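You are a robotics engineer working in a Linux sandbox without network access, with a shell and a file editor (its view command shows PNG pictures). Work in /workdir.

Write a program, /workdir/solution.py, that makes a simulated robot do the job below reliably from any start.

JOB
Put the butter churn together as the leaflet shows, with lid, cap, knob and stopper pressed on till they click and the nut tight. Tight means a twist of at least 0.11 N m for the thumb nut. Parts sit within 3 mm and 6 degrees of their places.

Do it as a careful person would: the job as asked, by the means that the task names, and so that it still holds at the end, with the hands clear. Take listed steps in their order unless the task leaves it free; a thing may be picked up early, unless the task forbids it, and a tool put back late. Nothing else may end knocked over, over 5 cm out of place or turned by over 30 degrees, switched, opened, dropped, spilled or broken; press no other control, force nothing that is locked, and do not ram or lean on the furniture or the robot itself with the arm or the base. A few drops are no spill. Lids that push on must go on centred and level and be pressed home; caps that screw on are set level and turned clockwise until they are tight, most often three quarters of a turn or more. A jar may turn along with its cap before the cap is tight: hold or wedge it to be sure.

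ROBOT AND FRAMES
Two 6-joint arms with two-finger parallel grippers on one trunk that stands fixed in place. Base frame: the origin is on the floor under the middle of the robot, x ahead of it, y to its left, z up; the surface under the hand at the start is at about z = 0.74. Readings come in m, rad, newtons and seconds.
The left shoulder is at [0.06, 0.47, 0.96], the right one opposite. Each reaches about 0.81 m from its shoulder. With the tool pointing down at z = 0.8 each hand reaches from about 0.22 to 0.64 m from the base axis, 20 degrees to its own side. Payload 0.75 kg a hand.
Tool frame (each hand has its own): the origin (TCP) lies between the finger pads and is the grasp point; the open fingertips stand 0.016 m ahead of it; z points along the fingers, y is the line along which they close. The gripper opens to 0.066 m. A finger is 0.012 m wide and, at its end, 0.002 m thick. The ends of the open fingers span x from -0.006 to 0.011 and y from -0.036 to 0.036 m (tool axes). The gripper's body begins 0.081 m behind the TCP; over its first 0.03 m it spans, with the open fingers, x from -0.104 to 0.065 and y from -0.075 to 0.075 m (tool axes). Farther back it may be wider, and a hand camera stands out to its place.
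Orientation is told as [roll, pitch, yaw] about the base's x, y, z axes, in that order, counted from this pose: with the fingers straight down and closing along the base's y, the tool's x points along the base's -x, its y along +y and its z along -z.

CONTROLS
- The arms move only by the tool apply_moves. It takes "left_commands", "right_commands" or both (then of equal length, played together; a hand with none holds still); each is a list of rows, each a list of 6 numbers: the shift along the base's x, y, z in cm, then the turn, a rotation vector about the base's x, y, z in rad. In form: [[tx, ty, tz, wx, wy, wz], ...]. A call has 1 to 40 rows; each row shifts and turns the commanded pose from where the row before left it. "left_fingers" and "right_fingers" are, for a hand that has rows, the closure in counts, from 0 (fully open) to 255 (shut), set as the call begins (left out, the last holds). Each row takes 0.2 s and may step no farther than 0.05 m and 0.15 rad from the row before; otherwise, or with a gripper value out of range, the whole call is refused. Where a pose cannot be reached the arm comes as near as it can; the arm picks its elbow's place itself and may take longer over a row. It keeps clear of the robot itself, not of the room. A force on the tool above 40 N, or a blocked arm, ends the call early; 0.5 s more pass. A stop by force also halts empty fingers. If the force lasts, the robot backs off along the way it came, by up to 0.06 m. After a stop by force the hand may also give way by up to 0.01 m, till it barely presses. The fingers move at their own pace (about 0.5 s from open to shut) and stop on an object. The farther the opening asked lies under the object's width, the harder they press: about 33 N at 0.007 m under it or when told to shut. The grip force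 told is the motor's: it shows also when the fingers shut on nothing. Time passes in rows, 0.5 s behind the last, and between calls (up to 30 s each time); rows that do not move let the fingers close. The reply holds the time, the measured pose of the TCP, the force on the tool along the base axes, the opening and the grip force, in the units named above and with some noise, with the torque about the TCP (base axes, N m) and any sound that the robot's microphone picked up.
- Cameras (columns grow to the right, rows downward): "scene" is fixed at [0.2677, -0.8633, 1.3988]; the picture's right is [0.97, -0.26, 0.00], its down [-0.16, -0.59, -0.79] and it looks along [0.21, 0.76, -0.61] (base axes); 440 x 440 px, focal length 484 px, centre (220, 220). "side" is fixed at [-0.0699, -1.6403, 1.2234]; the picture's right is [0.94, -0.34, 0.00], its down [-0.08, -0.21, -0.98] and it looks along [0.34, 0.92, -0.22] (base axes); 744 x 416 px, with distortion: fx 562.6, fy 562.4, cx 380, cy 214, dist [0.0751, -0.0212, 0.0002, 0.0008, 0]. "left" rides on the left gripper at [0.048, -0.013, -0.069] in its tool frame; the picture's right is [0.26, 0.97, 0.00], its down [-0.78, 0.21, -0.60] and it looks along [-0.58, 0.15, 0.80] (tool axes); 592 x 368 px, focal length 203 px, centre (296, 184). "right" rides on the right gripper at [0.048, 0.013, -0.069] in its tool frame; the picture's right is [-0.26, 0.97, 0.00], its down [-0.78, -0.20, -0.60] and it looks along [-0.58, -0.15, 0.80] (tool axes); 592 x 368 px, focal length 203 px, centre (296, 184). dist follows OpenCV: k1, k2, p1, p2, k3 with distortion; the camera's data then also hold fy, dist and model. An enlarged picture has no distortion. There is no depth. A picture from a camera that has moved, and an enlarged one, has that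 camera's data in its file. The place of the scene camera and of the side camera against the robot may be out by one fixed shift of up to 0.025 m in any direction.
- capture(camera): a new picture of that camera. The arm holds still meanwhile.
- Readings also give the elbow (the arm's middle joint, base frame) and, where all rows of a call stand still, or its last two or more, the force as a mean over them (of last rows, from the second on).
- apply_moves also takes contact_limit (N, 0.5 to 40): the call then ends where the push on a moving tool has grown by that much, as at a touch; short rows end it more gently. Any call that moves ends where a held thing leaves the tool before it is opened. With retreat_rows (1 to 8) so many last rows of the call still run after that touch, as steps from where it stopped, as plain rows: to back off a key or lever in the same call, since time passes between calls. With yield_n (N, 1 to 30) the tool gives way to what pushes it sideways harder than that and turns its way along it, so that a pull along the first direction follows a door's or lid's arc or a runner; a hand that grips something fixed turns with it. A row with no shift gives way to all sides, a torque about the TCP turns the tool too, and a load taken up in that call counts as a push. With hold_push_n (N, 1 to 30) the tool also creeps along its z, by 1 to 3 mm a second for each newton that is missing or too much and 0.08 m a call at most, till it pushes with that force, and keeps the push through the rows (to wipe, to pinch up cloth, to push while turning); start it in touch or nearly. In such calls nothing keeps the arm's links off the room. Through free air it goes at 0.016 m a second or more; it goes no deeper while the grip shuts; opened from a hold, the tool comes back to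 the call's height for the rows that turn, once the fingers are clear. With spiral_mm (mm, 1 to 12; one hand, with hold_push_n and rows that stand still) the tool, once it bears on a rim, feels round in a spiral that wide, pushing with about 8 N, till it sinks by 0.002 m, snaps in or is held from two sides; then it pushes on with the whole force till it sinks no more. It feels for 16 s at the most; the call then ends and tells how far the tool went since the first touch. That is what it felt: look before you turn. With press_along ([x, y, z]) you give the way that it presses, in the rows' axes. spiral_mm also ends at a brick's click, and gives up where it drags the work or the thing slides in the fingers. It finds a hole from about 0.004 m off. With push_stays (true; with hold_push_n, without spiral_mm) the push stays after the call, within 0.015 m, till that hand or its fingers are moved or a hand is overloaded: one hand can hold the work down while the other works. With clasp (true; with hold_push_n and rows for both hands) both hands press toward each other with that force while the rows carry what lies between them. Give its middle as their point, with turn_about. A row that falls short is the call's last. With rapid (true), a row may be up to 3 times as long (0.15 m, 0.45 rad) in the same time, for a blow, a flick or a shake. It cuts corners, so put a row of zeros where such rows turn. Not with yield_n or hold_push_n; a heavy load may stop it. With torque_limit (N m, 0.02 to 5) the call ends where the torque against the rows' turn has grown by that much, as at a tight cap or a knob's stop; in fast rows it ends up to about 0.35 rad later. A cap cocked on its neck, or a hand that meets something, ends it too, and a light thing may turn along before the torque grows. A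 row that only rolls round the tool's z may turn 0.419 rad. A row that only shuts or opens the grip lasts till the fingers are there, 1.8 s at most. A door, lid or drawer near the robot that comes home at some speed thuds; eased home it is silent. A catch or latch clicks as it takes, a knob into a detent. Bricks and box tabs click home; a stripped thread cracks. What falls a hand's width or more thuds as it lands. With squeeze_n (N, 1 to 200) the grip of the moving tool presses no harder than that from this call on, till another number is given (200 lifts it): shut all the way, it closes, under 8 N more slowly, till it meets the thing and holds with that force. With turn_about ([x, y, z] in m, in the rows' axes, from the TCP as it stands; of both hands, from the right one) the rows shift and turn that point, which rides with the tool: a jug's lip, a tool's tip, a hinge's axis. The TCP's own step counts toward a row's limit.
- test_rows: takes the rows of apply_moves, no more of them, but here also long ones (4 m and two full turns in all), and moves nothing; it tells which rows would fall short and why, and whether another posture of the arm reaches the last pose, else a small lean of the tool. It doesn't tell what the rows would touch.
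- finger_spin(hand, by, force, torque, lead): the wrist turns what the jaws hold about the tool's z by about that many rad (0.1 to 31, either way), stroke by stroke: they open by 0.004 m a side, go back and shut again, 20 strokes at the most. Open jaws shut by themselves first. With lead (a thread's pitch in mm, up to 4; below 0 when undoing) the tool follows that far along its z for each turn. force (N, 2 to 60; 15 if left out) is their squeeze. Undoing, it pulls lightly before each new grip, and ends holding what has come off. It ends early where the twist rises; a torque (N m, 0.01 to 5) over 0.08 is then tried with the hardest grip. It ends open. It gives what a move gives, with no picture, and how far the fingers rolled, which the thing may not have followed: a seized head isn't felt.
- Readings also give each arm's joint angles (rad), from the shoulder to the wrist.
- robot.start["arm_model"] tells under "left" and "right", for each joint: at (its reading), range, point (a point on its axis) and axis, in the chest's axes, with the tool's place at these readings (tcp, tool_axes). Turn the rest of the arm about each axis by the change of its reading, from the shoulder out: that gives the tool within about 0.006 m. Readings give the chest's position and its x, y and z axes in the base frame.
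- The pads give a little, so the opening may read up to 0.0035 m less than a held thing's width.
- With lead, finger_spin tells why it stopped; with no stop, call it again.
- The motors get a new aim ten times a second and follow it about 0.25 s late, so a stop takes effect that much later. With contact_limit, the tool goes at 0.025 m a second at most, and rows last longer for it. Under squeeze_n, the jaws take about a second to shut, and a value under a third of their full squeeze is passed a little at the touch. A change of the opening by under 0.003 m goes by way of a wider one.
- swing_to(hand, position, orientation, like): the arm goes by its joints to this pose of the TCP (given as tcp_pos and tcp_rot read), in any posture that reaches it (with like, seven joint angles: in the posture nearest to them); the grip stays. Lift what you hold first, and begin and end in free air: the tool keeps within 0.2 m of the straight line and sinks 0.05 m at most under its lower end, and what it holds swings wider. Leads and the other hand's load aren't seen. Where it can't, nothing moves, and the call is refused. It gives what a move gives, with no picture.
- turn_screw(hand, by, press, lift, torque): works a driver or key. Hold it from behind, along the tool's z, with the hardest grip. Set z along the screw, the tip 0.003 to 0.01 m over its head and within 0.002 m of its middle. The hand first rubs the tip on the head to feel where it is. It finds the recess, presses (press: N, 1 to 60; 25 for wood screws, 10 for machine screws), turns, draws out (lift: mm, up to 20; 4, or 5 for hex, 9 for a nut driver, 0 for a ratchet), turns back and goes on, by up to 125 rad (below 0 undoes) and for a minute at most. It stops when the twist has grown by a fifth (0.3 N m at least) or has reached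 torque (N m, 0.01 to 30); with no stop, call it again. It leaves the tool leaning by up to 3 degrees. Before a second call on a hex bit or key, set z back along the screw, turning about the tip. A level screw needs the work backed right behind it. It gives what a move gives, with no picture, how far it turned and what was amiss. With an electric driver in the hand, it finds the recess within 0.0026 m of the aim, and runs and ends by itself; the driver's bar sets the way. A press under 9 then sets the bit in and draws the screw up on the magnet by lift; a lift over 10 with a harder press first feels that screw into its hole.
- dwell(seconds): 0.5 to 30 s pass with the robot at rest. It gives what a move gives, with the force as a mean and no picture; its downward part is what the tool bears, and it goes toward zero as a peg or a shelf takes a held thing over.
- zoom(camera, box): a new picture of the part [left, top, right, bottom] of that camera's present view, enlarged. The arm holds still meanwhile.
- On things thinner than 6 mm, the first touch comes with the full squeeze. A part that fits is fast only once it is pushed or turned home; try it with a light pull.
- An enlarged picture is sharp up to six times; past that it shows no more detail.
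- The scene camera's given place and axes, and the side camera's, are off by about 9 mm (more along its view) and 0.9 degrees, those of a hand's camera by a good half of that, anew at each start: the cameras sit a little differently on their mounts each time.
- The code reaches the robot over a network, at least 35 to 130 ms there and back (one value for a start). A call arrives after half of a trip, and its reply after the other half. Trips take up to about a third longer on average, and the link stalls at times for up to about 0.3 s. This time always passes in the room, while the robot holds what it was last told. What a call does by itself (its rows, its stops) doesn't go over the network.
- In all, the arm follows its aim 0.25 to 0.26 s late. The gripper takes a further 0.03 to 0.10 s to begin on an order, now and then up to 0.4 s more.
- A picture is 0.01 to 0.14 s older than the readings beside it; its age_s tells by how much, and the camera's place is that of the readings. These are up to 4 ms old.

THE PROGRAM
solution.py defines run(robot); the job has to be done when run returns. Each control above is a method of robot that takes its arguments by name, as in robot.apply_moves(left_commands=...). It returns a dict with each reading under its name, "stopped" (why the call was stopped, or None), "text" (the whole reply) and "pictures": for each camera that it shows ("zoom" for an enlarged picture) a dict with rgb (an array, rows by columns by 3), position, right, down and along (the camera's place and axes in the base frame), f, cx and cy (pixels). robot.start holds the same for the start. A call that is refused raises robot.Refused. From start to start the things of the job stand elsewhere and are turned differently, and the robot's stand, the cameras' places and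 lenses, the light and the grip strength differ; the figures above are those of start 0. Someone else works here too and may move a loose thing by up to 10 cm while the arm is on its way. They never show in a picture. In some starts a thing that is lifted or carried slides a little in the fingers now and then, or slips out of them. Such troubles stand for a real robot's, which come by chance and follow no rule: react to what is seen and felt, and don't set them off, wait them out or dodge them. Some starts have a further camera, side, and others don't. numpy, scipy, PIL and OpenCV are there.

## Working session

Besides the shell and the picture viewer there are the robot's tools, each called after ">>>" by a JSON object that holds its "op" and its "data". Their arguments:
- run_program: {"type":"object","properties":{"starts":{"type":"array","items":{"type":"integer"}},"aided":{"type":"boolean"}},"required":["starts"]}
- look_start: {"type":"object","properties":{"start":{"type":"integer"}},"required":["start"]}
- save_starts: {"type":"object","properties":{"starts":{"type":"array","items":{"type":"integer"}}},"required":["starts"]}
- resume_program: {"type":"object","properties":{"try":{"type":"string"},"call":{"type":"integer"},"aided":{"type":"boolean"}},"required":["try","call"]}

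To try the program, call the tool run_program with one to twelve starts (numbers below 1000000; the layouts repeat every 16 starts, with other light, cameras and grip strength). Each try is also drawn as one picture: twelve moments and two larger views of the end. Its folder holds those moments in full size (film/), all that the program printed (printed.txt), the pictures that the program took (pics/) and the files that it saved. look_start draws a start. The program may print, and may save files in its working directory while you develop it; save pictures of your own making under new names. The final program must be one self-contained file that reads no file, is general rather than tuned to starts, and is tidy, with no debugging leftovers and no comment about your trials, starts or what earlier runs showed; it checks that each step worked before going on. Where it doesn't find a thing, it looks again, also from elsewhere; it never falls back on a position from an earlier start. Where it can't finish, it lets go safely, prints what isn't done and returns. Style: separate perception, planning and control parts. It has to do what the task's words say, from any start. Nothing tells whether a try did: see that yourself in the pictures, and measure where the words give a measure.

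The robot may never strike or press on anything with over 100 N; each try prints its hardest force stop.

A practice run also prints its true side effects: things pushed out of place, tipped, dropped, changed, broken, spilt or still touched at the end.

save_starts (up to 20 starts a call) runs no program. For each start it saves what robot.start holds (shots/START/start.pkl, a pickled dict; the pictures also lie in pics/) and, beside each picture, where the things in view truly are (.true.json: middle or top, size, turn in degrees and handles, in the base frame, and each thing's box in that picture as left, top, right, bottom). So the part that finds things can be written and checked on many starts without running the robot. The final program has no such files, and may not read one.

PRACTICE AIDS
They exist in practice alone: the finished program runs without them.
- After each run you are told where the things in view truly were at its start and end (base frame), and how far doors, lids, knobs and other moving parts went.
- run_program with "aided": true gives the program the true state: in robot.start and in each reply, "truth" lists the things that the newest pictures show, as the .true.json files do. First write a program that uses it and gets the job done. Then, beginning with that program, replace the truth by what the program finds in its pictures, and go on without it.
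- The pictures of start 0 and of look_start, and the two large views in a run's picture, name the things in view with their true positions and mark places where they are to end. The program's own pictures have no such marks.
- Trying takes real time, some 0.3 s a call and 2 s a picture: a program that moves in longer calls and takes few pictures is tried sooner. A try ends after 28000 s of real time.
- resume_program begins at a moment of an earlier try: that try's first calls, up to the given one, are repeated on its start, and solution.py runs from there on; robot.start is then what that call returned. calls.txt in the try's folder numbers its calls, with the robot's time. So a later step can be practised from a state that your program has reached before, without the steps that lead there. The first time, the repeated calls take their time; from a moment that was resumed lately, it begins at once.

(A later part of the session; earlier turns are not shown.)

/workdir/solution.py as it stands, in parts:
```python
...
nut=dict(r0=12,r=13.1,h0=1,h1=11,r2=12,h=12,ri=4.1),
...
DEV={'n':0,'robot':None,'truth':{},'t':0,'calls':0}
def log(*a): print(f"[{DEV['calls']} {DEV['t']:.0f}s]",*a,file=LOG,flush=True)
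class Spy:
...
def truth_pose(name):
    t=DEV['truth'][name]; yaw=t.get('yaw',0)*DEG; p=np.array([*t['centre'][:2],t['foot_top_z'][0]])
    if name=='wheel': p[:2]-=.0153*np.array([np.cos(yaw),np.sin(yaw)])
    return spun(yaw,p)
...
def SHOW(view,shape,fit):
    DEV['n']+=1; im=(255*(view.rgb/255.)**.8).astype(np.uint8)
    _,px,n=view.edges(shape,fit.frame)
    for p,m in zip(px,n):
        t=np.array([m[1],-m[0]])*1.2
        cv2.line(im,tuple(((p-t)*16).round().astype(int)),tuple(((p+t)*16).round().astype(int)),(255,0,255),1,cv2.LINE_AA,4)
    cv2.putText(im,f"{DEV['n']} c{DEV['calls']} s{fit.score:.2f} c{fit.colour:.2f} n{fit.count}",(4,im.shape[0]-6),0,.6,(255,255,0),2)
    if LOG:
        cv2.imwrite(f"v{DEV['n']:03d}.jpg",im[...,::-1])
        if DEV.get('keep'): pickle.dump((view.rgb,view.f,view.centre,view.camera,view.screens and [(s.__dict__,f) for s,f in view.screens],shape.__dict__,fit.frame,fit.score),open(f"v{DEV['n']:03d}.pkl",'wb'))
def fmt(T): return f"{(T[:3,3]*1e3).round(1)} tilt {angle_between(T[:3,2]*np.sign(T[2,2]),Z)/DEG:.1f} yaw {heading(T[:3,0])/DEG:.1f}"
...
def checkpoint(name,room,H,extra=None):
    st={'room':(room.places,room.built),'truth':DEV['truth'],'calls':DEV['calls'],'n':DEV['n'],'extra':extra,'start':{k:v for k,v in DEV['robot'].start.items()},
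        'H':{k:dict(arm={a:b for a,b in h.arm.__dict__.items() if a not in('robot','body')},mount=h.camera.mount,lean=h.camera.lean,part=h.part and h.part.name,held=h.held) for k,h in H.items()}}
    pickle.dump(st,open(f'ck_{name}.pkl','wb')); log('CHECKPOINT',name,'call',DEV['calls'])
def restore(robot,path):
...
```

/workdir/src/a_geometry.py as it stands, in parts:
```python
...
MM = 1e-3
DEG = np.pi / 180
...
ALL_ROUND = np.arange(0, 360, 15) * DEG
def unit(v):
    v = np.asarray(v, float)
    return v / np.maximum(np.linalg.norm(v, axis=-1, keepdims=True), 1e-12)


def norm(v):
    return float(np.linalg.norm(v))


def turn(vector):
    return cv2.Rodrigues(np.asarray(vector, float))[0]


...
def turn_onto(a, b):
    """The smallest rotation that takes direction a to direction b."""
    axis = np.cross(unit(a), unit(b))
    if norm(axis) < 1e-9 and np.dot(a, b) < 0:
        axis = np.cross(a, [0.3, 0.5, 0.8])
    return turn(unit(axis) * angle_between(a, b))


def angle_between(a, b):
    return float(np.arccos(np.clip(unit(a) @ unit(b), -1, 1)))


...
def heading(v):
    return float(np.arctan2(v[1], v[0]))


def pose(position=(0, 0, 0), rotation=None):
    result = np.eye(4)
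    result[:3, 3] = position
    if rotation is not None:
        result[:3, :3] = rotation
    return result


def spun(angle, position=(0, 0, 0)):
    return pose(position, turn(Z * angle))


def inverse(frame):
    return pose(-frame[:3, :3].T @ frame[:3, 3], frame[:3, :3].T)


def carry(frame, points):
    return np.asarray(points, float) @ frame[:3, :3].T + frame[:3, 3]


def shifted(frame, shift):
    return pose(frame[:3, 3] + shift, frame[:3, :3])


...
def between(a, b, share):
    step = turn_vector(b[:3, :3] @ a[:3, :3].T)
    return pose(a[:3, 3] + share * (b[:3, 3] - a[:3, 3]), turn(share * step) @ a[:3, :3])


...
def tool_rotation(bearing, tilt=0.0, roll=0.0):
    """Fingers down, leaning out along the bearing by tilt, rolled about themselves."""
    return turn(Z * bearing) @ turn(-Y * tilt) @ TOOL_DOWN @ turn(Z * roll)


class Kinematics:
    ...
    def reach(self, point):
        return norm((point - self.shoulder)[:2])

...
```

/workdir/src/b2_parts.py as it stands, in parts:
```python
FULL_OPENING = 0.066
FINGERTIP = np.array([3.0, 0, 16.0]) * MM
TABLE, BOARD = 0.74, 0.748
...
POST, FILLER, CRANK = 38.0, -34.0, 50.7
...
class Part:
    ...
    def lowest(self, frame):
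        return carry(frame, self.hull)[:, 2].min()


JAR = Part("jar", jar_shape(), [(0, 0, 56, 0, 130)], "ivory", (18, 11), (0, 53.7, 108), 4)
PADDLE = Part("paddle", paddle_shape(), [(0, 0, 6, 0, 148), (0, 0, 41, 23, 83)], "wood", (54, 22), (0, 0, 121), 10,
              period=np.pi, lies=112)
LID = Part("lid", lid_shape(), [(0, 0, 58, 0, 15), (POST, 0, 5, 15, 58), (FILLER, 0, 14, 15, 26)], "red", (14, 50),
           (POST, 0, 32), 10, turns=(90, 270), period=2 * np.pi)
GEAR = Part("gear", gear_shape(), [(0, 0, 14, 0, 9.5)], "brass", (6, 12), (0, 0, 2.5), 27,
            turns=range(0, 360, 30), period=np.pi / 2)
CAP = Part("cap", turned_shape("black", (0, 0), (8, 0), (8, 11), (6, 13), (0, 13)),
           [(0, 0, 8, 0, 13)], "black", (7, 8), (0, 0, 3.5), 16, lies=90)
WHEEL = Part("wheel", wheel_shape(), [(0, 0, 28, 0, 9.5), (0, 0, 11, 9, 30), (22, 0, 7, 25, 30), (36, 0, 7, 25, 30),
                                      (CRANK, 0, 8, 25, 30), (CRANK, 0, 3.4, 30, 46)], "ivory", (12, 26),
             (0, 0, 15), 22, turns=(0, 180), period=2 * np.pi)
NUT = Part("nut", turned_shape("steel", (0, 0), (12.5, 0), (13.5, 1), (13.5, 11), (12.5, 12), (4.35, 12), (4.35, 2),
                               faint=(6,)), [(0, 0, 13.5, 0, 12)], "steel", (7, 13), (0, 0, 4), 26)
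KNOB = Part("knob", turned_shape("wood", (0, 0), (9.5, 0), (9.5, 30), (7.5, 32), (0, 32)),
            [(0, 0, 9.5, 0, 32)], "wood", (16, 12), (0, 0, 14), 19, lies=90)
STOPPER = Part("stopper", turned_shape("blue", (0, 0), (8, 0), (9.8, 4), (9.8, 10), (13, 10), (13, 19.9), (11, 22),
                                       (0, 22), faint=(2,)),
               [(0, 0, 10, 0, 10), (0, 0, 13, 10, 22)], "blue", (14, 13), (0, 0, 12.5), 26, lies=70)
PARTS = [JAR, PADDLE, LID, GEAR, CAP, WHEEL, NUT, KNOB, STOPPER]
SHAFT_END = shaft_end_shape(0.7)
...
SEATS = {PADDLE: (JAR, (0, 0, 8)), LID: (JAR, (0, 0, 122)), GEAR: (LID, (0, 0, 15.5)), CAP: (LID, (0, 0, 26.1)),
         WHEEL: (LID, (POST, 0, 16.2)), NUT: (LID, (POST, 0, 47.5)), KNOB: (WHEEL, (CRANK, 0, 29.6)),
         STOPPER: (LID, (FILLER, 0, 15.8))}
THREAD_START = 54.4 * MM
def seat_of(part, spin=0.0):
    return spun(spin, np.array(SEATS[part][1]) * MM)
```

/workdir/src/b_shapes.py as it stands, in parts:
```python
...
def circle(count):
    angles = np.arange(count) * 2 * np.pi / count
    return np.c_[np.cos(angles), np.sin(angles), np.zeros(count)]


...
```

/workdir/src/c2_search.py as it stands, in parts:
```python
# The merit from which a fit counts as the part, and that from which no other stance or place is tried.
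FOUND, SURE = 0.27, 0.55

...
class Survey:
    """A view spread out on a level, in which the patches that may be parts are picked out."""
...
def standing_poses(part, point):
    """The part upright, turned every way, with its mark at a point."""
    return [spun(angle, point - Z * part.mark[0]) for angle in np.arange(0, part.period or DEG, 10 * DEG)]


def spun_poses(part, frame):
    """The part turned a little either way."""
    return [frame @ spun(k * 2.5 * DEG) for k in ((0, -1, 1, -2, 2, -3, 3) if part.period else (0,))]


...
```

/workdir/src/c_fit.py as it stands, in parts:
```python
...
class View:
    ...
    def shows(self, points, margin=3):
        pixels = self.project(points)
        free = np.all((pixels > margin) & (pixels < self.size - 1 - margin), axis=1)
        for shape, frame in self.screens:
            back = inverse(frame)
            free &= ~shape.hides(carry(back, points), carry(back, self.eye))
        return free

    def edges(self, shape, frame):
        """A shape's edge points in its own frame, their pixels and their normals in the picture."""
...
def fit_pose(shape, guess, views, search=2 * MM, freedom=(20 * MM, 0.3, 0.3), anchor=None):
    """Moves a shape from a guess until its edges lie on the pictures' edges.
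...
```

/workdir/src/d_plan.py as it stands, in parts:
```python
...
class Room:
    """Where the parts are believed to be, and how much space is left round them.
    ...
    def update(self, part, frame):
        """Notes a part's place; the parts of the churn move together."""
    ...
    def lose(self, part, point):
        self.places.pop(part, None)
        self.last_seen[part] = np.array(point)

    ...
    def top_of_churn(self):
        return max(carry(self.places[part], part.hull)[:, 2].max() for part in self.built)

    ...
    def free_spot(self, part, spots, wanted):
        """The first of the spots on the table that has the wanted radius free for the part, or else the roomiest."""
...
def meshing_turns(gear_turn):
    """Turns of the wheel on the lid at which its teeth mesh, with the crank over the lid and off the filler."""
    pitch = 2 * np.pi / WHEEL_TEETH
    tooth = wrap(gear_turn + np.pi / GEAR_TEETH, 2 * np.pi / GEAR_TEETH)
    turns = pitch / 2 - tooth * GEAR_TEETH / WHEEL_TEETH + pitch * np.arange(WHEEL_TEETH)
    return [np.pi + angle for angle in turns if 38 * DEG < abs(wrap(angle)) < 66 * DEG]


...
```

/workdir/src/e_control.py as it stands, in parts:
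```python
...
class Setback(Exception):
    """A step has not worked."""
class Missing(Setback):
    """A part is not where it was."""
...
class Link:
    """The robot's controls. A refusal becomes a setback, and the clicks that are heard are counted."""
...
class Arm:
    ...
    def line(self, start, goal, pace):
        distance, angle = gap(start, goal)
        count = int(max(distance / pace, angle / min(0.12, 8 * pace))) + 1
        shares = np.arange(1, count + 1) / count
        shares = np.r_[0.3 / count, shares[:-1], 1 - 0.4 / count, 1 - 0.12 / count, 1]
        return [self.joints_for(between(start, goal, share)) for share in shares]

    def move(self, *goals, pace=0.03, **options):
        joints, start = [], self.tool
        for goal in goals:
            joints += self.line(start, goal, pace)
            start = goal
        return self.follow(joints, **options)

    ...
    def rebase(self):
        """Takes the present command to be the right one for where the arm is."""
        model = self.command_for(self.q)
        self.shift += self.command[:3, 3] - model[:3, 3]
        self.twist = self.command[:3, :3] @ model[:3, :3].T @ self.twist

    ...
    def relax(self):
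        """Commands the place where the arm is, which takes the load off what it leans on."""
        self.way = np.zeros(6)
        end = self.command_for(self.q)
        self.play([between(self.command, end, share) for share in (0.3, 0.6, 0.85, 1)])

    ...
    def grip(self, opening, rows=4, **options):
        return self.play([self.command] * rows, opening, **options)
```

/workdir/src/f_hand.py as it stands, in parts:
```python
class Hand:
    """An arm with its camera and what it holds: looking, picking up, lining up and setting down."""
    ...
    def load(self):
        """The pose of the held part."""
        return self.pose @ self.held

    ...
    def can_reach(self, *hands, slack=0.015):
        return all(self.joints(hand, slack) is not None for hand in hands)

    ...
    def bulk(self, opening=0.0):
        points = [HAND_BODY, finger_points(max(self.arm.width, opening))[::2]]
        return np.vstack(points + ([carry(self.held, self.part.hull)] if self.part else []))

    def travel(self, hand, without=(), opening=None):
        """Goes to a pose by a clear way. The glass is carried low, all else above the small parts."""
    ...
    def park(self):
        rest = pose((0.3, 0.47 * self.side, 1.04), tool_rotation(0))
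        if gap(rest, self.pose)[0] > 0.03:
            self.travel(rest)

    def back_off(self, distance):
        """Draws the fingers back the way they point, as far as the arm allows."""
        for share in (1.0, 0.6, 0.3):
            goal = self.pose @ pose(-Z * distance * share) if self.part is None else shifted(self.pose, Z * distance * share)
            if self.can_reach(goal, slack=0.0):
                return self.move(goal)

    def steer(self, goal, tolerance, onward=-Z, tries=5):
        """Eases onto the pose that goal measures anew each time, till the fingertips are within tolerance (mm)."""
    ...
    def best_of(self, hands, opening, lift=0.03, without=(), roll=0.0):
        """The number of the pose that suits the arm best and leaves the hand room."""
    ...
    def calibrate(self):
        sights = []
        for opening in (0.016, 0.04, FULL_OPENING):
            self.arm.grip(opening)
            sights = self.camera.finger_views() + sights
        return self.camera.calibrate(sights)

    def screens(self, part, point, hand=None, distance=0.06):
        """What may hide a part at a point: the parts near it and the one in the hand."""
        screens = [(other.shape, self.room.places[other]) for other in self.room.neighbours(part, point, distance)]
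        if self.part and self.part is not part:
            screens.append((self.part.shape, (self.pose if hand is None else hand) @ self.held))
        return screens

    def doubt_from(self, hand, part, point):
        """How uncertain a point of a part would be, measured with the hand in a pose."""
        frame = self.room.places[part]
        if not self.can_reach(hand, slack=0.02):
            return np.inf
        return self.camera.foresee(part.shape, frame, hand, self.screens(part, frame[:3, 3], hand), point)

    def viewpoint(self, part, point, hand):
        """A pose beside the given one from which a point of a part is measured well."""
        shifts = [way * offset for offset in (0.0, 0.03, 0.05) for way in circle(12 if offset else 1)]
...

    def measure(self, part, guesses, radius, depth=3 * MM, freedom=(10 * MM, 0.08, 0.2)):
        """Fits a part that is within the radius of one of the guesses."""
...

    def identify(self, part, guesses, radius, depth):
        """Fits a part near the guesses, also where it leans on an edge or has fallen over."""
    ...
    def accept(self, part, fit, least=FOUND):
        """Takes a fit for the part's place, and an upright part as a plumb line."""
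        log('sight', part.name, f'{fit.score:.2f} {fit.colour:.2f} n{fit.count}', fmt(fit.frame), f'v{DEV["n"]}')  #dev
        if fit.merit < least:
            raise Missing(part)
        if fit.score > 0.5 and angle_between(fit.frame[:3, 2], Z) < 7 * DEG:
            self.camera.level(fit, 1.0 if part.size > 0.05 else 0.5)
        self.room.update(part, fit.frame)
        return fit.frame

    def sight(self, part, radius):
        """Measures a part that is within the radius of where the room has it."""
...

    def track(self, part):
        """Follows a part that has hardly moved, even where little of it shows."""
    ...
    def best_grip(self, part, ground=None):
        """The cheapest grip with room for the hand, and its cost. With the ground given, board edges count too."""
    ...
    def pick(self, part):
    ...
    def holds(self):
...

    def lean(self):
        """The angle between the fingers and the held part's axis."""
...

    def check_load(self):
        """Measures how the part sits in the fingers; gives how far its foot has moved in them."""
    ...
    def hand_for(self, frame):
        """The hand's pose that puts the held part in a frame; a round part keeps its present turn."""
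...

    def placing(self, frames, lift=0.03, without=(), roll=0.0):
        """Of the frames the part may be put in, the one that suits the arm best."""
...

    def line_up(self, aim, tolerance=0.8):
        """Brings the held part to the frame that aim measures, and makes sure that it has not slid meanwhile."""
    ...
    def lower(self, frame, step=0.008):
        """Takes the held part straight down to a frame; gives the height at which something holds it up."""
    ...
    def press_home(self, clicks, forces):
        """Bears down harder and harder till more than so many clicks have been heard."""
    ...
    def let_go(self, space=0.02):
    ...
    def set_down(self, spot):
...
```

```bash
cd /workdir; cat > src/g_job.py <<'E'


# =============================================================================
# The job
# =============================================================================

class Scout:
    """Searches the table for parts with the hand cameras, patch by patch."""

    EYE_HEIGHT = 1.09
    PATCHES = [(x, y, BOARD) for y in (0.48, 0.24, 0.0, -0.24, -0.48) for x in (0.42, 0.6, 0.76)]
    FRONT = [(0.27, y, BOARD) for y in (0.48, 0.24, 0.0, -0.24, -0.48)]

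    def __init__(self, hands, room):
        self.hands, self.room = hands, room

    def find(self, parts):
        """Puts the parts into the room; looks first where they were last seen, and a second time from aside."""
        room, merits = self.room, dict.fromkeys(parts, 0.0)
        hints = [np.r_[room.last_seen[part][:2], BOARD] for part in parts if part in room.last_seen]
        patches = [np.array(patch) for patch in self.PATCHES + self.FRONT]
        if hints:
            patches = hints + sorted(patches, key=lambda patch: norm(patch - hints[0]))
        for roll in (0.0, np.pi / 2, -np.pi / 2):
            for patch in patches:
                self.search(patch, roll, merits)
                if min(merits.values()) >= (SURE if roll == 0 else LIKELY):
                    return
            if min(merits.values()) >= LIKELY:
                return
        if min(merits.values()) < FOUND:
            raise Setback("not found: " + ", ".join(part.name for part in parts if merits[part] < FOUND))

    def look_at(self, point, roll):
        """Brings a free hand to where its camera sees a point above the fingers; gives that hand."""
        for hand in sorted(self.hands, key=lambda hand: (hand.part is not None, hand.body.reach(point) - 0.03 * (hand.pose[1, 3] * hand.side < 0.4))):
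            bearing = hand.body.bearing(point)
            for tilt in sorted(np.arange(-20, 56, 5) * DEG, key=abs):
                rotation = tool_rotation(bearing, tilt, roll)
                ray = rotation @ unit([-0.3, 0, 1])
                eye = point + ray * (self.EYE_HEIGHT - point[2]) / min(ray[2], -0.2)
                there = pose(eye - rotation @ hand.camera.mount[:3, 3], rotation)
                if hand.can_reach(there, slack=0.03) and there[0, 3] > 0.18:
                    hand.partner.park()
                    hand.travel(there, opening=None if hand.part else FULL_OPENING)
                    return hand
        return None

    def search(self, patch, roll, merits):
        room, hand = self.room, self.look_at(patch, roll)
        if hand is None:
            return
        wanted = [part for part in merits if merits[part] < SURE]
        known = [(part.shape, frame) for part, frame in room.places.items()
                 if part not in wanted and norm((frame[:3, 3] - patch)[:2]) < 0.3]
        view = hand.camera.view(patch + circle(8) * 0.17, 0.0, known)
        survey = Survey(view, patch + Z * 0.005, 0.16)
        SURVEY(survey)  #dev
        for part in wanted:
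            for strength, point in survey.patches(part)[:2]:
                if merits[part] >= SURE or not view.shows([point])[0] or self.is_taken(point, part, merits):
                    continue
                fit = hand.identify(part, standing_poses(part, point), 0.012 + 0.1 * part.size, 0.0)
                error = part.lowest(fit.frame) - (TABLE + BOARD) / 2
                log('scout', part.name, f'{strength:.2f}', (point * 1e3).round(), f'{fit.score:.2f} {fit.colour:.2f} m{fit.merit:.2f} n{fit.count}', fmt(fit.frame), f'dz {error * 1e3:.0f}', TD(part, fit.frame), f'v{DEV["n"]}')  #dev
                if fit.merit > max(FOUND, merits[part]) and abs(error) < 0.03:
                    merits[part] = fit.merit
                    room.update(part, shifted(fit.frame, -Z * error))
                    if fit.merit >= SURE:
                        view.screens.append((part.shape, fit.frame))

    def is_taken(self, point, part, merits):
        """Whether a point lies on another part that is known for sure."""
        return any(merits.get(other, SURE) >= SURE and norm((frame[:3, 3] - point)[:2]) < other.bulk[0, 2] + 0.012
                   for other, frame in self.room.places.items() if other is not part and other is not JAR)


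class Job:
    """The leaflet's steps. Each is checked, and tried again from where things stand if it has not worked."""

    ATTEMPTS = 7
    WORK_SPOTS = [(0.29, y) for y in (0.0, 0.02, -0.02, 0.04, -0.04)]
    LID_TURN = np.pi
    TIGHT = 0.25

    def __init__(self, robot):
        self.link, self.room = Link(robot), Room()
        self.hands = [Hand(self.link, name, self.room) for name in ("left", "right")]
        self.hands[0].partner, self.hands[1].partner = self.hands[::-1]
        self.scout = Scout(self.hands, self.room)
        self.worker = self.hands[0]
        self.done = []
        self.clicks_before = {}

    def work(self):
        self.attempt(self.prepare)
        steps = {JAR: self.stand_jar, PADDLE: self.stand_paddle, LID: self.fit_lid, GEAR: self.fit_gear,
                 CAP: self.fit_cap, WHEEL: self.fit_wheel, NUT: self.fit_nut, KNOB: self.fit_knob,
                 STOPPER: self.fit_stopper}
        for part in PARTS:
            if part in self.done: continue  #dev
            log('=====', part.name)  #dev
            self.attempt(steps[part])
            self.done.append(part)
            checkpoint(part.name, self)  #dev

    def attempt(self, step):
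        for attempts_left in reversed(range(self.ATTEMPTS)):
            try:
                return step()
            except Setback as setback:
                log('SETBACK', setback); TR(*DEV['truth'])  #dev
                if not attempts_left:
                    raise
                if isinstance(setback, Missing) and setback.part not in self.room.built:
                    self.room.lose(setback.part, self.room.places[setback.part][:3, 3])
                self.regain()

    def regain(self):
        for hand in self.hands:
            try:
                hand.regain()
            except Setback as setback:
                print("while drawing back:", setback)

    def withdraw(self):
        """Sets down whatever is still held and takes both hands away."""
        for hand in (self.worker, self.worker.partner):
            for _ in range(3):
                try:
                    if hand.holds():
                        hand.set_down(self.resting_spot(hand))
                    hand.park()
                    break
                except Setback:
                    self.regain()

    def prepare(self):
        for hand in sorted(self.hands, key=lambda hand: -abs(hand.pose[1, 3])):
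            hand.park()
        for hand in self.hands:
            if not hand.calibrate():
                raise Setback(f"the {hand.name} camera does not see its fingers")
        self.scout.find([part for part in (LID, JAR, PADDLE, WHEEL, STOPPER, GEAR, KNOB, CAP, NUT)
                         if part not in self.room.places])
        log('SURVEY', [(p.name, TD(p, f)) for p, f in self.room.places.items()])  #dev
        checkpoint('survey', self)  #dev

    # ---- moves that the steps share ----

    def resting_spot(self, hand):
        spots = [(x, y * hand.side) for x in (0.3, 0.34, 0.26) for y in (0.25, 0.3, 0.35, 0.2)]
        return self.room.free_spot(hand.part, spots, hand.part.size / 2 + 0.06)

    def fetch(self, part):
        """Gives a hand that holds the part. Where it can stand by itself it is gripped anew till it is held straight."""
        for _ in range(4):
            hand = next((hand for hand in self.hands if hand.part is part), None)
            if hand is None:
                if part not in self.room.places:
                    self.scout.find([part])
                hand = min(self.hands, key=lambda hand: hand.best_grip(part)[0])
                self.worker = hand
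                hand.partner.park()
                hand.pick(part)
            if part in (JAR, PADDLE) or hand.lean() < (4 if part is NUT else 12) * DEG:
                return hand
            hand.set_down(self.resting_spot(hand))
        raise Setback(f"the {part.name} cannot be held straight")

    def seat(self, part, spin=0.0):
        return self.room.places[SEATS[part][0]] @ seat_of(part, spin)

    def look_at_churn(self, hand):
        hand.sight(LID, 0.02)
        hand.sight(LID, 0.004)
        if WHEEL in self.room.built:
            self.inspect(hand, WHEEL)

    def bring(self, part, spins, hover, roll=0.0):
        """Lines the part up so high over its seat; gives the hand and the part's turn there."""
        room, base, hand = self.room, SEATS[part][0], self.fetch(part)
        seats = [self.seat(part, spin) @ inverse(hand.held) for spin in spins]
        spin = spins[hand.best_of(seats, part.width + 0.012, hover + 0.03, roll=roll)]
        above = self.seat(part, spin)
        above[2, 3] = max(above[2, 3] + hover + 0.02, room.top_of_churn() + 0.017)
        hand.travel(hand.viewpoint(base, seat_of(part)[:3, 3], above @ inverse(hand.held)))
        hand.check_load()
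        if hand.lean() > (6 if part is NUT else 16) * DEG:
            raise Setback(f"the {part.name} has turned in the fingers")
        self.look_at_churn(hand)
        over = shifted(self.seat(part, spin), Z * hover) @ inverse(hand.held)
        hand.arm.rebase()
        hand.move(shifted(over, Z * (hand.pose[2, 3] - over[2, 3])), over)
        return hand, spin

    def put_on(self, part, spins, hover, rest, wriggle=0.0, roll=0.0):
        """Brings the part onto its seat, to within the height rest. Teeth and squares are wriggled into each other."""
        hand, spin = self.bring(part, spins, hover, roll)
        base = SEATS[part][0]

        def aim():
            hand.track(base)
            return shifted(self.seat(part, spin), Z * hover)

        for _ in range(3):
            hand.line_up(aim)
            self.clicks_before[part] = self.link.clicks
            for twist in np.array([0, 1, -1, 2, -2, 3, -3] if wriggle else [0]) * wriggle:
                hand.lower(shifted(self.seat(part, spin + twist), Z * (THREAD_START - seat_of(NUT)[2, 3]) * (part is NUT)))
                hand.check_load()
                hand.track(base)
                offset = (inverse(self.seat(part, spin)) @ hand.load)[:3, 3]
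                log('  REL', part.name, fmt(inverse(self.seat(part, spin)) @ hand.load)); TR(part.name)  #dev
                if offset[2] < rest and norm(offset[:2]) < 3 * MM:
                    return hand
                if offset[2] > hover - 6 * MM and part is not GEAR:
                    break
            hand.move(hand.hand_for(shifted(self.seat(part, spin), Z * (hover + 0.004))), pace=0.004)
        raise Setback(f"the {part.name} does not go on")

    def inspect(self, hand, part):
        """Measures a part on the churn; gives its offset from its seat."""
        seat, believed = self.seat(part), self.room.places[part]
        turn_there = heading((inverse(seat) @ believed)[:3, 0])
        guess = shifted(seat @ spun(turn_there), Z * (believed[2, 3] - seat[2, 3]) * (part is NUT))
        fit = hand.measure(part, spun_poses(part, guess), 0.004, freedom=(3 * MM, 0.03, 0.2))
        offset = inverse(seat) @ fit.frame
        log('  INSPECT', part.name, f'{fit.score:.2f} {fit.colour:.2f} n{fit.count}', fmt(offset), f'v{DEV["n"]}'); TR(part.name)  #dev
        if fit.merit < FOUND:
            raise Missing(part)
        self.room.places[part] = fit.frame
        return offset[:3, 3]

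    def confirm(self, hand, part, height=1.8 * MM):
        """Counts a part to the churn if it is seen in its seat."""
        hand.sight(SEATS[part][0] if part is PADDLE else LID, 0.008)
        offset = self.inspect(hand, part)
        if norm(offset[:2]) > 2.5 * MM or offset[2] > height:
            raise Setback(f"the {part.name} does not sit in its place")
        self.room.built.append(part)

    def press_from_above(self, hand, part, point, opening, forces):
        """Presses a part home with the fingertips on a point of it, till it clicks."""
        def tips_at(height, spin):
            return pose(carry(self.room.places[part], point) + Z * height, tool_rotation(0, 0, spin)) @ pose(-FINGERTIP)

        spin = ALL_ROUND[hand.best_of([tips_at(0.003, spin) for spin in ALL_ROUND], opening, without=[PADDLE])]
        hand.travel(tips_at(0.045, spin), opening=opening)
        hand.sight(LID, 0.015)
        hand.move(tips_at(0.012, spin))

        def goal():
            hand.sight(LID, 0.005)
            return tips_at(0.003, spin)

        hand.steer(goal, np.array([1.2, 1.2, 2.0]))
        hand.arm.rebase()
        hand.move(tips_at(-0.002, spin), pace=0.002)
        hand.press_home(self.clicks_before[part], forces)
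        hand.move(tips_at(0.045, spin))
        if self.link.clicks == self.clicks_before[part]:
            raise Setback(f"the {part.name} has not clicked")

    def snap_on(self, part, hover):
        """Puts on a round part that clicks: first pressed in the grip, then if need be from above."""
        if part not in self.room.built:
            hand = self.put_on(part, ALL_ROUND, hover, 0.4 * hover)
            try:
                hand.press_home(self.clicks_before[part], (6, 9, 12, 15, 18))
            finally:
                hand.let_go()
            self.confirm(hand, part, 0.4 * hover)
        if self.link.clicks == self.clicks_before[part]:
            self.press_from_above(self.worker, part, Z * part.height, 0.005, (10, 14, 18, 22))
        self.worker.sight(LID, 0.008)
        if self.inspect(self.worker, part)[2] > 2 * MM:
            raise Setback(f"the {part.name} is not pressed home")

    # ---- the steps ----

    def stand_jar(self):
        """Stands the jar where both hands can work on it from straight above."""
        hand = self.fetch(JAR)
        hand.set_down(self.room.free_spot(JAR, self.WORK_SPOTS, 0.12))
        if angle_between(self.room.places[JAR][:3, 2], Z) > 3 * DEG:
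            raise Setback("the jar does not stand level")
        self.room.built.append(JAR)

    def stand_paddle(self):
        hand = self.fetch(PADDLE)

        def over_socket(height):
            return pose(carry(self.room.places[JAR], seat_of(PADDLE)[:3, 3]) + Z * height, rotation)

        rotation = np.eye(3)
        rotation = hand.placing([over_socket(0) @ spun(spin) for spin in ALL_ROUND], 0.14, [JAR])[:3, :3]
        hand.travel(over_socket(0.142) @ inverse(hand.held))
        hand.check_load()
        hand.sight(JAR, 0.02)
        hand.arm.rebase()
        hand.move(hand.hand_for(over_socket(0.137)), hand.hand_for(over_socket(0.042)))
        hand.check_load()

        def aim():
            hand.sight(JAR, 0.006)
            return over_socket(0.02)

        hand.line_up(aim, 1.5)
        if hand.lower(over_socket(0)) > 5 * MM:
            raise Setback("the paddle does not go into its socket")
        hand.let_go(0.03)
        self.confirm(hand, PADDLE, 3 * MM)

    def fit_lid(self):
        if LID not in self.room.built:
            self.lay_lid()
        if self.link.clicks == self.clicks_before[LID]:
            self.press_from_above(self.worker, LID, Z * 15.2 * MM, 0.017, (10, 14, 17, 20, 23))
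        self.measure_square(self.worker)

    def lay_lid(self):
        """The lid hides the jar, so the jar is measured from two places aside, and its place inferred for between."""
        room, hand = self.room, self.fetch(LID)
        turned = turn(Z * self.LID_TURN)

        def hand_at(point, height):
            return hand.hand_for(pose(point + Z * height, turned))

        over = hand_at(room.places[JAR][:3, 3], 0.172)
        aside = min(circle(12), key=lambda way: sum(hand.doubt_from(shifted(over, way * offset), JAR, Z * JAR.height)
                                                    for offset in (0.11, 0.055)))
        hand.travel(shifted(over, aside * 0.11))
        hand.check_load()
        hand.sight(JAR, 0.02)
        self.inspect(hand, PADDLE)
        seen = [[carry(room.places[part], Z * part.height) for part in (JAR, PADDLE)]]
        hand.move(shifted(over, aside * 0.055))
        hand.sight(JAR, 0.008)
        seen.append([carry(room.places[part], Z * part.height) for part in (JAR, PADDLE)])
        rim, pin = 2 * np.array(seen[1]) - np.array(seen[0])
        log('seen', np.array(seen) * 1e3, rim * 1e3, pin * 1e3)  #dev
        hand.move(hand_at(pin, 0.012))
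        hand.line_up(lambda: pose(pin + Z * 0.004, turned), 1.5)
        hand.move(hand_at(pin, -0.012), pace=0.003)
        hand.line_up(lambda: pose(rim + Z * 0.004, turned), 1.2)
        self.clicks_before[LID] = self.link.clicks
        hand.lower(pose(rim - Z * 0.009, turned))
        hand.check_load()
        log('  REL lid', (hand.load[:3, 3] - rim) * 1e3, fmt(hand.load)); TR('lid', 'jar', 'paddle')  #dev
        if hand.load[2, 3] > rim[2] - 0.004 or angle_between(hand.load[:3, 2], Z) > 3 * DEG:
            raise Setback("the lid does not go into the jar")
        hand.let_go()
        room.update(JAR, shifted(room.places[JAR], room.places[LID][:3, 3] - self.seat(LID)[:3, 3]))
        room.built.append(LID)

    def measure_square(self, hand):
        """Finds how the square on the paddle's shaft is turned, where it stands out of the lid."""
        lid = hand.sight(LID, 0.008)
        foot = pose(carry(lid, seat_of(PADDLE)[:3, 3] - seat_of(LID)[:3, 3]), self.room.places[PADDLE][:3, :3])
        foot = spun(heading(foot[:3, 0]), foot[:3, 3])
        view = hand.camera.view(carry(foot, SHAFT_END.creases[::5, :3]), 0.004)
        fits = [fit_pose(SHAFT_END, foot @ spun(angle), [view], MM, (0.7 * MM, 1e-4, 0.2))
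                for angle in np.array([0, -15, 15, -30, 30, 45]) * DEG]
        fit = max(fits, key=lambda fit: fit.score + 0.04 * (fit is fits[0]))
        log('  square', [(round(f.score, 2), round(heading(f.frame[:3, 0]) / DEG)) for f in fits]); SHOW(view, SHAFT_END, fit); TR('paddle', 'lid')  #dev
        if fit.score < 0.25:
            raise Setback("the paddle's shaft does not show in the lid")
        self.room.places[PADDLE] = fit.frame

    def turn_on_lid(self, part):
        return heading((inverse(self.room.places[LID]) @ self.room.places[part])[:3, 0])

    def fit_gear(self):
        hand = self.put_on(GEAR, self.turn_on_lid(PADDLE) + np.arange(4) * np.pi / 2, 0.021, 1.5 * MM, 8 * DEG)
        hand.let_go()
        self.confirm(hand, GEAR)

    def fit_cap(self):
        self.snap_on(CAP, 0.012)
        self.inspect(self.worker, GEAR)

    def fit_wheel(self):
        hand = self.put_on(WHEEL, meshing_turns(self.turn_on_lid(GEAR)), 0.045, 1.5 * MM, 3 * DEG)
        hand.let_go()
        self.confirm(hand, WHEEL)

    def fit_nut(self):
        """Runs the nut down stroke by stroke and tightens it, while the other hand holds the churn by its filler."""
        hand, ends = self.worker, 2.85
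        if NUT not in self.room.built:
            hand = self.put_on(NUT, ALL_ROUND, 0.0135, 8.2 * MM, roll=-1.2)
            self.room.places[NUT], hand.part = hand.load, None
            self.room.built.append(NUT)
            hand.arm.relax()
            hand.arm.roll(ends - hand.arm.q[5], sink=0.001, torque_limit=0.08)
        holding = False
        for _ in range(12):
            hand.arm.grip(NUT.width + 0.012, 3)
            hand.arm.roll(-ends - hand.arm.q[5])
            if not holding:
                holding = self.hold_churn(hand.partner)
            height = self.take_nut(hand)
            stopped = hand.arm.roll(2 * ends, 0.14 if height > 1.7 * MM else 0.075, 0.0005, torque_limit=0.08)
            log('  stroke', stopped, hand.arm.q[5], hand.arm.twisting)  #dev
            if stopped and self.tighten(hand):
                break
        else:
            raise Setback("the nut does not get tight")
        hand.arm.grip(NUT.width + 0.012, 3)
        hand.back_off(0.03)
        hand.partner.arm.grip(0.046)
        hand.partner.back_off(0.06)
        hand.partner.park()
        hand.sight(LID, 0.008)
        if self.inspect(hand, NUT)[2] > 1.2 * MM:
            raise Setback("the nut is stuck above its seat")

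    def hold_churn(self, hand):
        """Grips the filler's neck from the far side, leaning clear of the hand at the nut."""
        rotation, seen = tool_rotation(-140 * DEG * hand.side, 65 * DEG, np.pi), self.room.places[LID]

        def at_neck(back=0.0, up=0.0):
            neck = carry(self.room.places[LID], np.array([FILLER, 0, 22.5]) * MM)
            return pose(neck + Z * up - rotation @ (FINGERTIP + Z * (back - 0.004)), rotation)

        def goal():
            hand.sight(LID, 0.005)
            return at_neck()

        hand.travel(at_neck(0.06, 0.01), opening=0.046)
        for back, up, radius in ((0.03, 0.005, 0.025), (0.0, 0.003, 0.008)):
            hand.sight(LID, radius)
            hand.arm.rebase()
            hand.move(at_neck(back, up), pace=0.005)
        hand.steer(goal, np.array([1.5, 1.5, 2.0]))
        hand.arm.relax()
        hand.arm.grip(0.034, 2)
        hand.arm.grip(0.0, 5)
        self.room.update(LID, seen)
        if abs(hand.arm.width - 0.027) > 0.004:
            raise Setback("the filler's neck is not in the grip")
        return True

    def take_nut(self, hand):
        """Closes the fingers on the nut, centred on its post; gives its height over its seat."""
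        hand.sight(LID, 0.008)
        height = self.inspect(hand, NUT)[2]

        def goal():
            hand.track(LID)
            return pose(self.seat(NUT)[:3, 3] + Z * (height + 0.005 + FINGERTIP[2]),
                        turn_onto(hand.pose[:3, 2], -Z) @ hand.pose[:3, :3])

        hand.steer(goal, np.array([1.0, 1.2, 1.3]))
        hand.arm.relax()
        hand.arm.grip(0.0, 5)
        if abs(hand.arm.width - NUT.width) > 0.003:
            raise Setback("the nut is not in the grip")
        return height

    def tighten(self, hand):
        """Turns on in small steps till the twist reads well over what is asked plus the wrist's own friction."""
        hand.arm.relax()
        twists = []
        for _ in range(10):
            hand.arm.roll(0.035, 0.02)
            twists.append(hand.arm.twisting)
            if len(twists) > 3 and np.mean(twists[-2:]) > self.TIGHT:
                break
        log('  tighten', np.array(twists), hand.arm.width); hand.camera.view(); TR('nut', 'lid')  #dev
        hand.arm.roll(-0.02)
        return max(np.convolve(twists, [0.5, 0.5])) > 0.8 * self.TIGHT

    def fit_knob(self):
        self.snap_on(KNOB, 0.02)

    def fit_stopper(self):
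        self.snap_on(STOPPER, 0.014)


def run(robot):
    robot = Spy(robot)  #dev
    job = Job(robot)
    job = DEVJOB(job, robot)  #dev
    try:
        job.work()
    except Setback as setback:
        print("stopped:", setback)
    job.withdraw()
    missing = [part.name for part in PARTS if part not in job.done]
    print("not done: " + ", ".join(missing) if missing else "the churn is put together")
    FINAL(job)  #dev
E
sed -i 's/^FOUND, SURE = 0.27, 0.55/FOUND, LIKELY, SURE = 0.27, 0.42, 0.55/' src/c2_search.py
cat > src/dev.py <<'E'


import pickle, time, os, io
np.set_printoptions(suppress=True, linewidth=200, precision=2)
LOG=open('log.txt','w') if os.path.exists('.link') else None
DEV={'n':0,'robot':None,'truth':{},'t':0,'calls':0}
def log(*a): print(f"[{DEV['calls']} {DEV['t']:.0f}s]",*a,file=LOG,flush=True)
class Spy:
    def __init__(s,r): s.r=r; s.start=r.start; s.Refused=r.Refused; DEV['robot']=s; s.note(r.start)
    def note(s,x):
        for t in x.get('truth',[]):
            if 'yaw' in t and 'board' not in t['name']: DEV['truth'][t['name'].split()[-1]]=t
        DEV['t']=x.get('time',DEV['t'])
        return x
    def __getattr__(s,k):
        f=getattr(s.r,k)
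        def g(**kw):
            x=s.note(f(**kw)); DEV['calls']+=1
            if x.get('stopped') or x.get('heard'): log('  >',k,x.get('stopped'),'HEARD',x.get('heard'))
            return x
        return g
def TR(*names):
    for n in names:
        t=DEV['truth'].get(n)
        if t: log('   truth',n,t['centre'],t.get('yaw'),'tilt',t.get('tilt'),t.get('foot_top_z'))
def TD(part,frame):
    t=DEV['truth'].get(part.name)
    if not t: return ''
    c=carry(frame,part.middle+(X*.0153 if part is WHEEL else 0))
    return f"err{((c-t['centre'])*1e3).round().astype(int)} T{t.get('tilt')}"
def SHOW(view,shape,fit):
    DEV['n']+=1
    if not LOG: return
    im=(255*(view.rgb/255.)**.8).astype(np.uint8)
    _,px,n=view.edges(shape,fit.frame)
    for p,m in zip(px,n):
        t=np.array([m[1],-m[0]])*1.2
        cv2.line(im,tuple(((p-t)*16).round().astype(int)),tuple(((p+t)*16).round().astype(int)),(255,0,255),1,cv2.LINE_AA,4)
    cv2.putText(im,f"{DEV['n']} c{DEV['calls']} s{fit.score:.2f} c{fit.colour:.2f} n{fit.count}",(4,im.shape[0]-6),0,.6,(255,255,0),2)
    cv2.imwrite(f"v{DEV['n']:03d}.jpg",im[...,::-1],[1,80])
    if DEV.get('keep'): pickle.dump((view.rgb,view.f,view.centre,view.camera,view.screens and [(s.__dict__,f) for s,f in view.screens],shape.__dict__,fit.frame,fit.score),open(f"v{DEV['n']:03d}.pkl",'wb'))
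def SURVEY(s):
    if LOG: cv2.imwrite(f"s{DEV['calls']:03d}.jpg",s.view.rgb[...,::-1],[1,85]); log('survey',s.points.mean(axis=(0,1)),f"free {s.free.mean():.2f}")
def fmt(T): return f"{(T[:3,3]*1e3).round(1)} tilt {angle_between(T[:3,2],Z)/DEG:.1f} yaw {heading(T[:3,0])/DEG:.1f}"
BYNAME={p.name:p for p in PARTS}
class Pick(pickle.Pickler):
    def persistent_id(s,o): return o.name if isinstance(o,Part) else None
class Unpick(pickle.Unpickler):
    def persistent_load(s,n): return BYNAME[n]
def checkpoint(name,job):
    st={'room':job.room.__dict__,'dev':{k:DEV[k] for k in('truth','calls','n')},'start':dict(DEV['robot'].start),'clicks':job.link.clicks,
        'job':{k:v for k,v in job.__dict__.items() if k not in('link','room','hands','scout','worker')},'worker':job.hands.index(job.worker),
        'H':[dict(arm={a:b for a,b in h.arm.__dict__.items() if a not in('robot','body')},mount=h.camera.mount,lean=h.camera.lean,part=h.part,held=h.held) for h in job.hands]}
    Pick(open(f'ck_{name}.pkl','wb')).dump(st); log('CHECKPOINT',name,'call',DEV['calls'],f'cpu {time.process_time():.0f}')
def DEVJOB(job,robot):
    if RESUME:
        st=Unpick(open(RESUME,'rb')).load(); robot.start=st['start']; DEV.update(st['dev']); job=Job(robot)
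        job.room.__dict__.update(st['room']); job.__dict__.update(st['job']); job.link.clicks=st['clicks']; job.worker=job.hands[st['worker']]
        for h,d in zip(job.hands,st['H']):
            h.arm.__dict__.update(d['arm']); h.camera.mount=d['mount']; h.camera.lean=d['lean']; h.part=d['part']; h.held=d['held']
        job.prepare=lambda:None
    if UNTIL=='survey': job.work=lambda:job.attempt(job.prepare); job.withdraw=lambda:None
    return job
def FINAL(job): log('END',[p.name for p in job.done],f'cpu {time.process_time():.0f}')
E
cat > build.sh <<'E'
#!/bin/bash
# usage: build.sh [resume.pkl|-] [until]
R=None; [ -n "$1" ] && [ "$1" != "-" ] && R="'/workdir/$1'"
cat src/a_geometry.py src/b_shapes.py src/b2_parts.py src/c_fit.py src/c2_search.py src/c3_eye.py src/d_plan.py src/e_control.py src/f_hand.py src/g_job.py src/dev.py > solution.py
echo "RESUME=$R; UNTIL='$2'" >> solution.py
python3 -c "import solution"
E
./build.sh - survey; python3 -m pyflakes solution.py 2>/dev/null | head
```

```text
(no output)
```

>>> {"op": "run_program", "data": {"starts": [1,7], "aided": true}}

```text
start 1: the program crashed; ended at 137 s after 290 calls; force stops 0; side effects: none; picture: runs/033_start1/film.png
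truly, at the start (base frame, m): churn jar middle [0.62, -0.094, 0.805], turned -51.0 degrees; churn paddle middle [0.465, -0.033, 0.814], turned 102.0 degrees; small gear middle [0.471, -0.328, 0.753], turned 141.0 degrees; crank wheel middle [0.661, -0.487, 0.771], turned -104.0 degrees; churn lid middle [0.44, 0.326, 0.777], turned 58.0 degrees; shaft cap middle [0.607, -0.574, 0.754], turned 29.0 degrees; thumb nut middle [0.42, -0.29, 0.751], turned -47.0 degrees; crank knob middle [0.658, -0.207, 0.756], turned 104.0 degrees; filler stopper middle [0.642, -0.347, 0.759], turned 122.0 degrees; parts board middle [0.536, 0.21, 0.753], turned -92.0 degrees
truly, at the end (base frame, m): churn jar middle [0.62, -0.094, 0.805], turned -51.0 degrees; churn paddle middle [0.465, -0.033, 0.814], turned 102.0 degrees; small gear middle [0.471, -0.328, 0.753], turned 141.0 degrees; crank wheel middle [0.661, -0.487, 0.771], turned -104.0 degrees; churn lid middle [0.44, 0.326, 0.777], turned 58.0 degrees; shaft cap middle [0.607, -0.574, 0.754], turned 29.0 degrees; thumb nut middle [0.42, -0.29, 0.751], turned -47.0 degrees; crank knob middle [0.658, -0.207, 0.756], turned 104.0 degrees; filler stopper middle [0.642, -0.347, 0.759], turned 122.0 degrees; parts board middle [0.555, -0.455, 0.744], turned -93.0 degrees
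Traceback (most recent call last):
  File "solution.py", line 2120, in run
    job.work()
    ~~~~~~~~^^
  File "solution.py", line 2188, in <lambda>
    if UNTIL=='survey': job.work=lambda:job.attempt(job.prepare); job.withdraw=lambda:None
                                        ~~~~~~~~~~~^^^^^^^^^^^^^
  File "solution.py", line 1743, in attempt
    return step()
  File "solution.py", line 1780, in prepare
    checkpoint('survey', self)  #dev
    ~~~~~~~~~~^^^^^^^^^^^^^^^^
  File "solution.py", line 2180, in checkpoint
    Pick(open(f'ck_{name}.pkl','wb')).dump(st); log('CHECKPOINT',name,'call',DEV['calls'],f'cpu {time.process_time():.0f}')
    ~~~~~~~~~~~~~~~~~~~~~~~~~~~~~~~~~~~~~~^^^^
AttributeError: Can't get local object 'DEVJOB.<locals>.<lambda>'

start 7: the program crashed; ended at 327 s after 496 calls; force stops 0; side effects: none; picture: runs/033_start7/film.png
truly, at the start (base frame, m): churn jar middle [0.607, 0.099, 0.805], turned 126.0 degrees; churn paddle middle [0.53, 0.265, 0.822], turned -121.0 degrees; small gear middle [0.545, -0.136, 0.753], turned 2.0 degrees; crank wheel middle [0.646, -0.333, 0.771], turned 23.0 degrees; churn lid middle [0.653, 0.424, 0.777], turned -90.0 degrees; shaft cap middle [0.385, -0.019, 0.746], turned 31.0 degrees; thumb nut middle [0.532, -0.304, 0.754], turned 154.0 degrees; crank knob middle [0.435, -0.094, 0.764], turned -74.0 degrees; filler stopper middle [0.572, -0.385, 0.752], turned -3.0 degrees; parts board middle [0.536, -0.225, 0.744], turned -78.0 degrees
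truly, at the end (base frame, m): churn jar middle [0.607, 0.099, 0.805], turned 126.0 degrees; churn paddle middle [0.53, 0.265, 0.822], turned -121.0 degrees; small gear middle [0.545, -0.136, 0.753], turned 2.0 degrees; crank wheel middle [0.646, -0.333, 0.771], turned 23.0 degrees; churn lid middle [0.653, 0.424, 0.777], turned -90.0 degrees; shaft cap middle [0.385, -0.019, 0.746], turned 31.0 degrees; thumb nut middle [0.532, -0.304, 0.754], turned 154.0 degrees; crank knob middle [0.435, -0.094, 0.764], turned -74.0 degrees; filler stopper middle [0.572, -0.385, 0.752], turned -3.0 degrees; parts board middle [0.572, 0.373, 0.753], turned -90.0 degrees; leaflet middle [0.832, 0.091, 0.873], turned -91.0 degrees; checked cloth middle [0.387, -0.745, 0.754]
Traceback (most recent call last):
  File "solution.py", line 2120, in run
    job.work()
    ~~~~~~~~^^
  File "solution.py", line 2188, in <lambda>
    if UNTIL=='survey': job.work=lambda:job.attempt(job.prepare); job.withdraw=lambda:None
                                        ~~~~~~~~~~~^^^^^^^^^^^^^
  File "solution.py", line 1743, in attempt
    return step()
  File "solution.py", line 1780, in prepare
    checkpoint('survey', self)  #dev
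    ~~~~~~~~~~^^^^^^^^^^^^^^^^
  File "solution.py", line 2180, in checkpoint
    Pick(open(f'ck_{name}.pkl','wb')).dump(st); log('CHECKPOINT',name,'call',DEV['calls'],f'cpu {time.process_time():.0f}')
    ~~~~~~~~~~~~~~~~~~~~~~~~~~~~~~~~~~~~~~^^^^
AttributeError: Can't get local object 'DEVJOB.<locals>.<lambda>'
```

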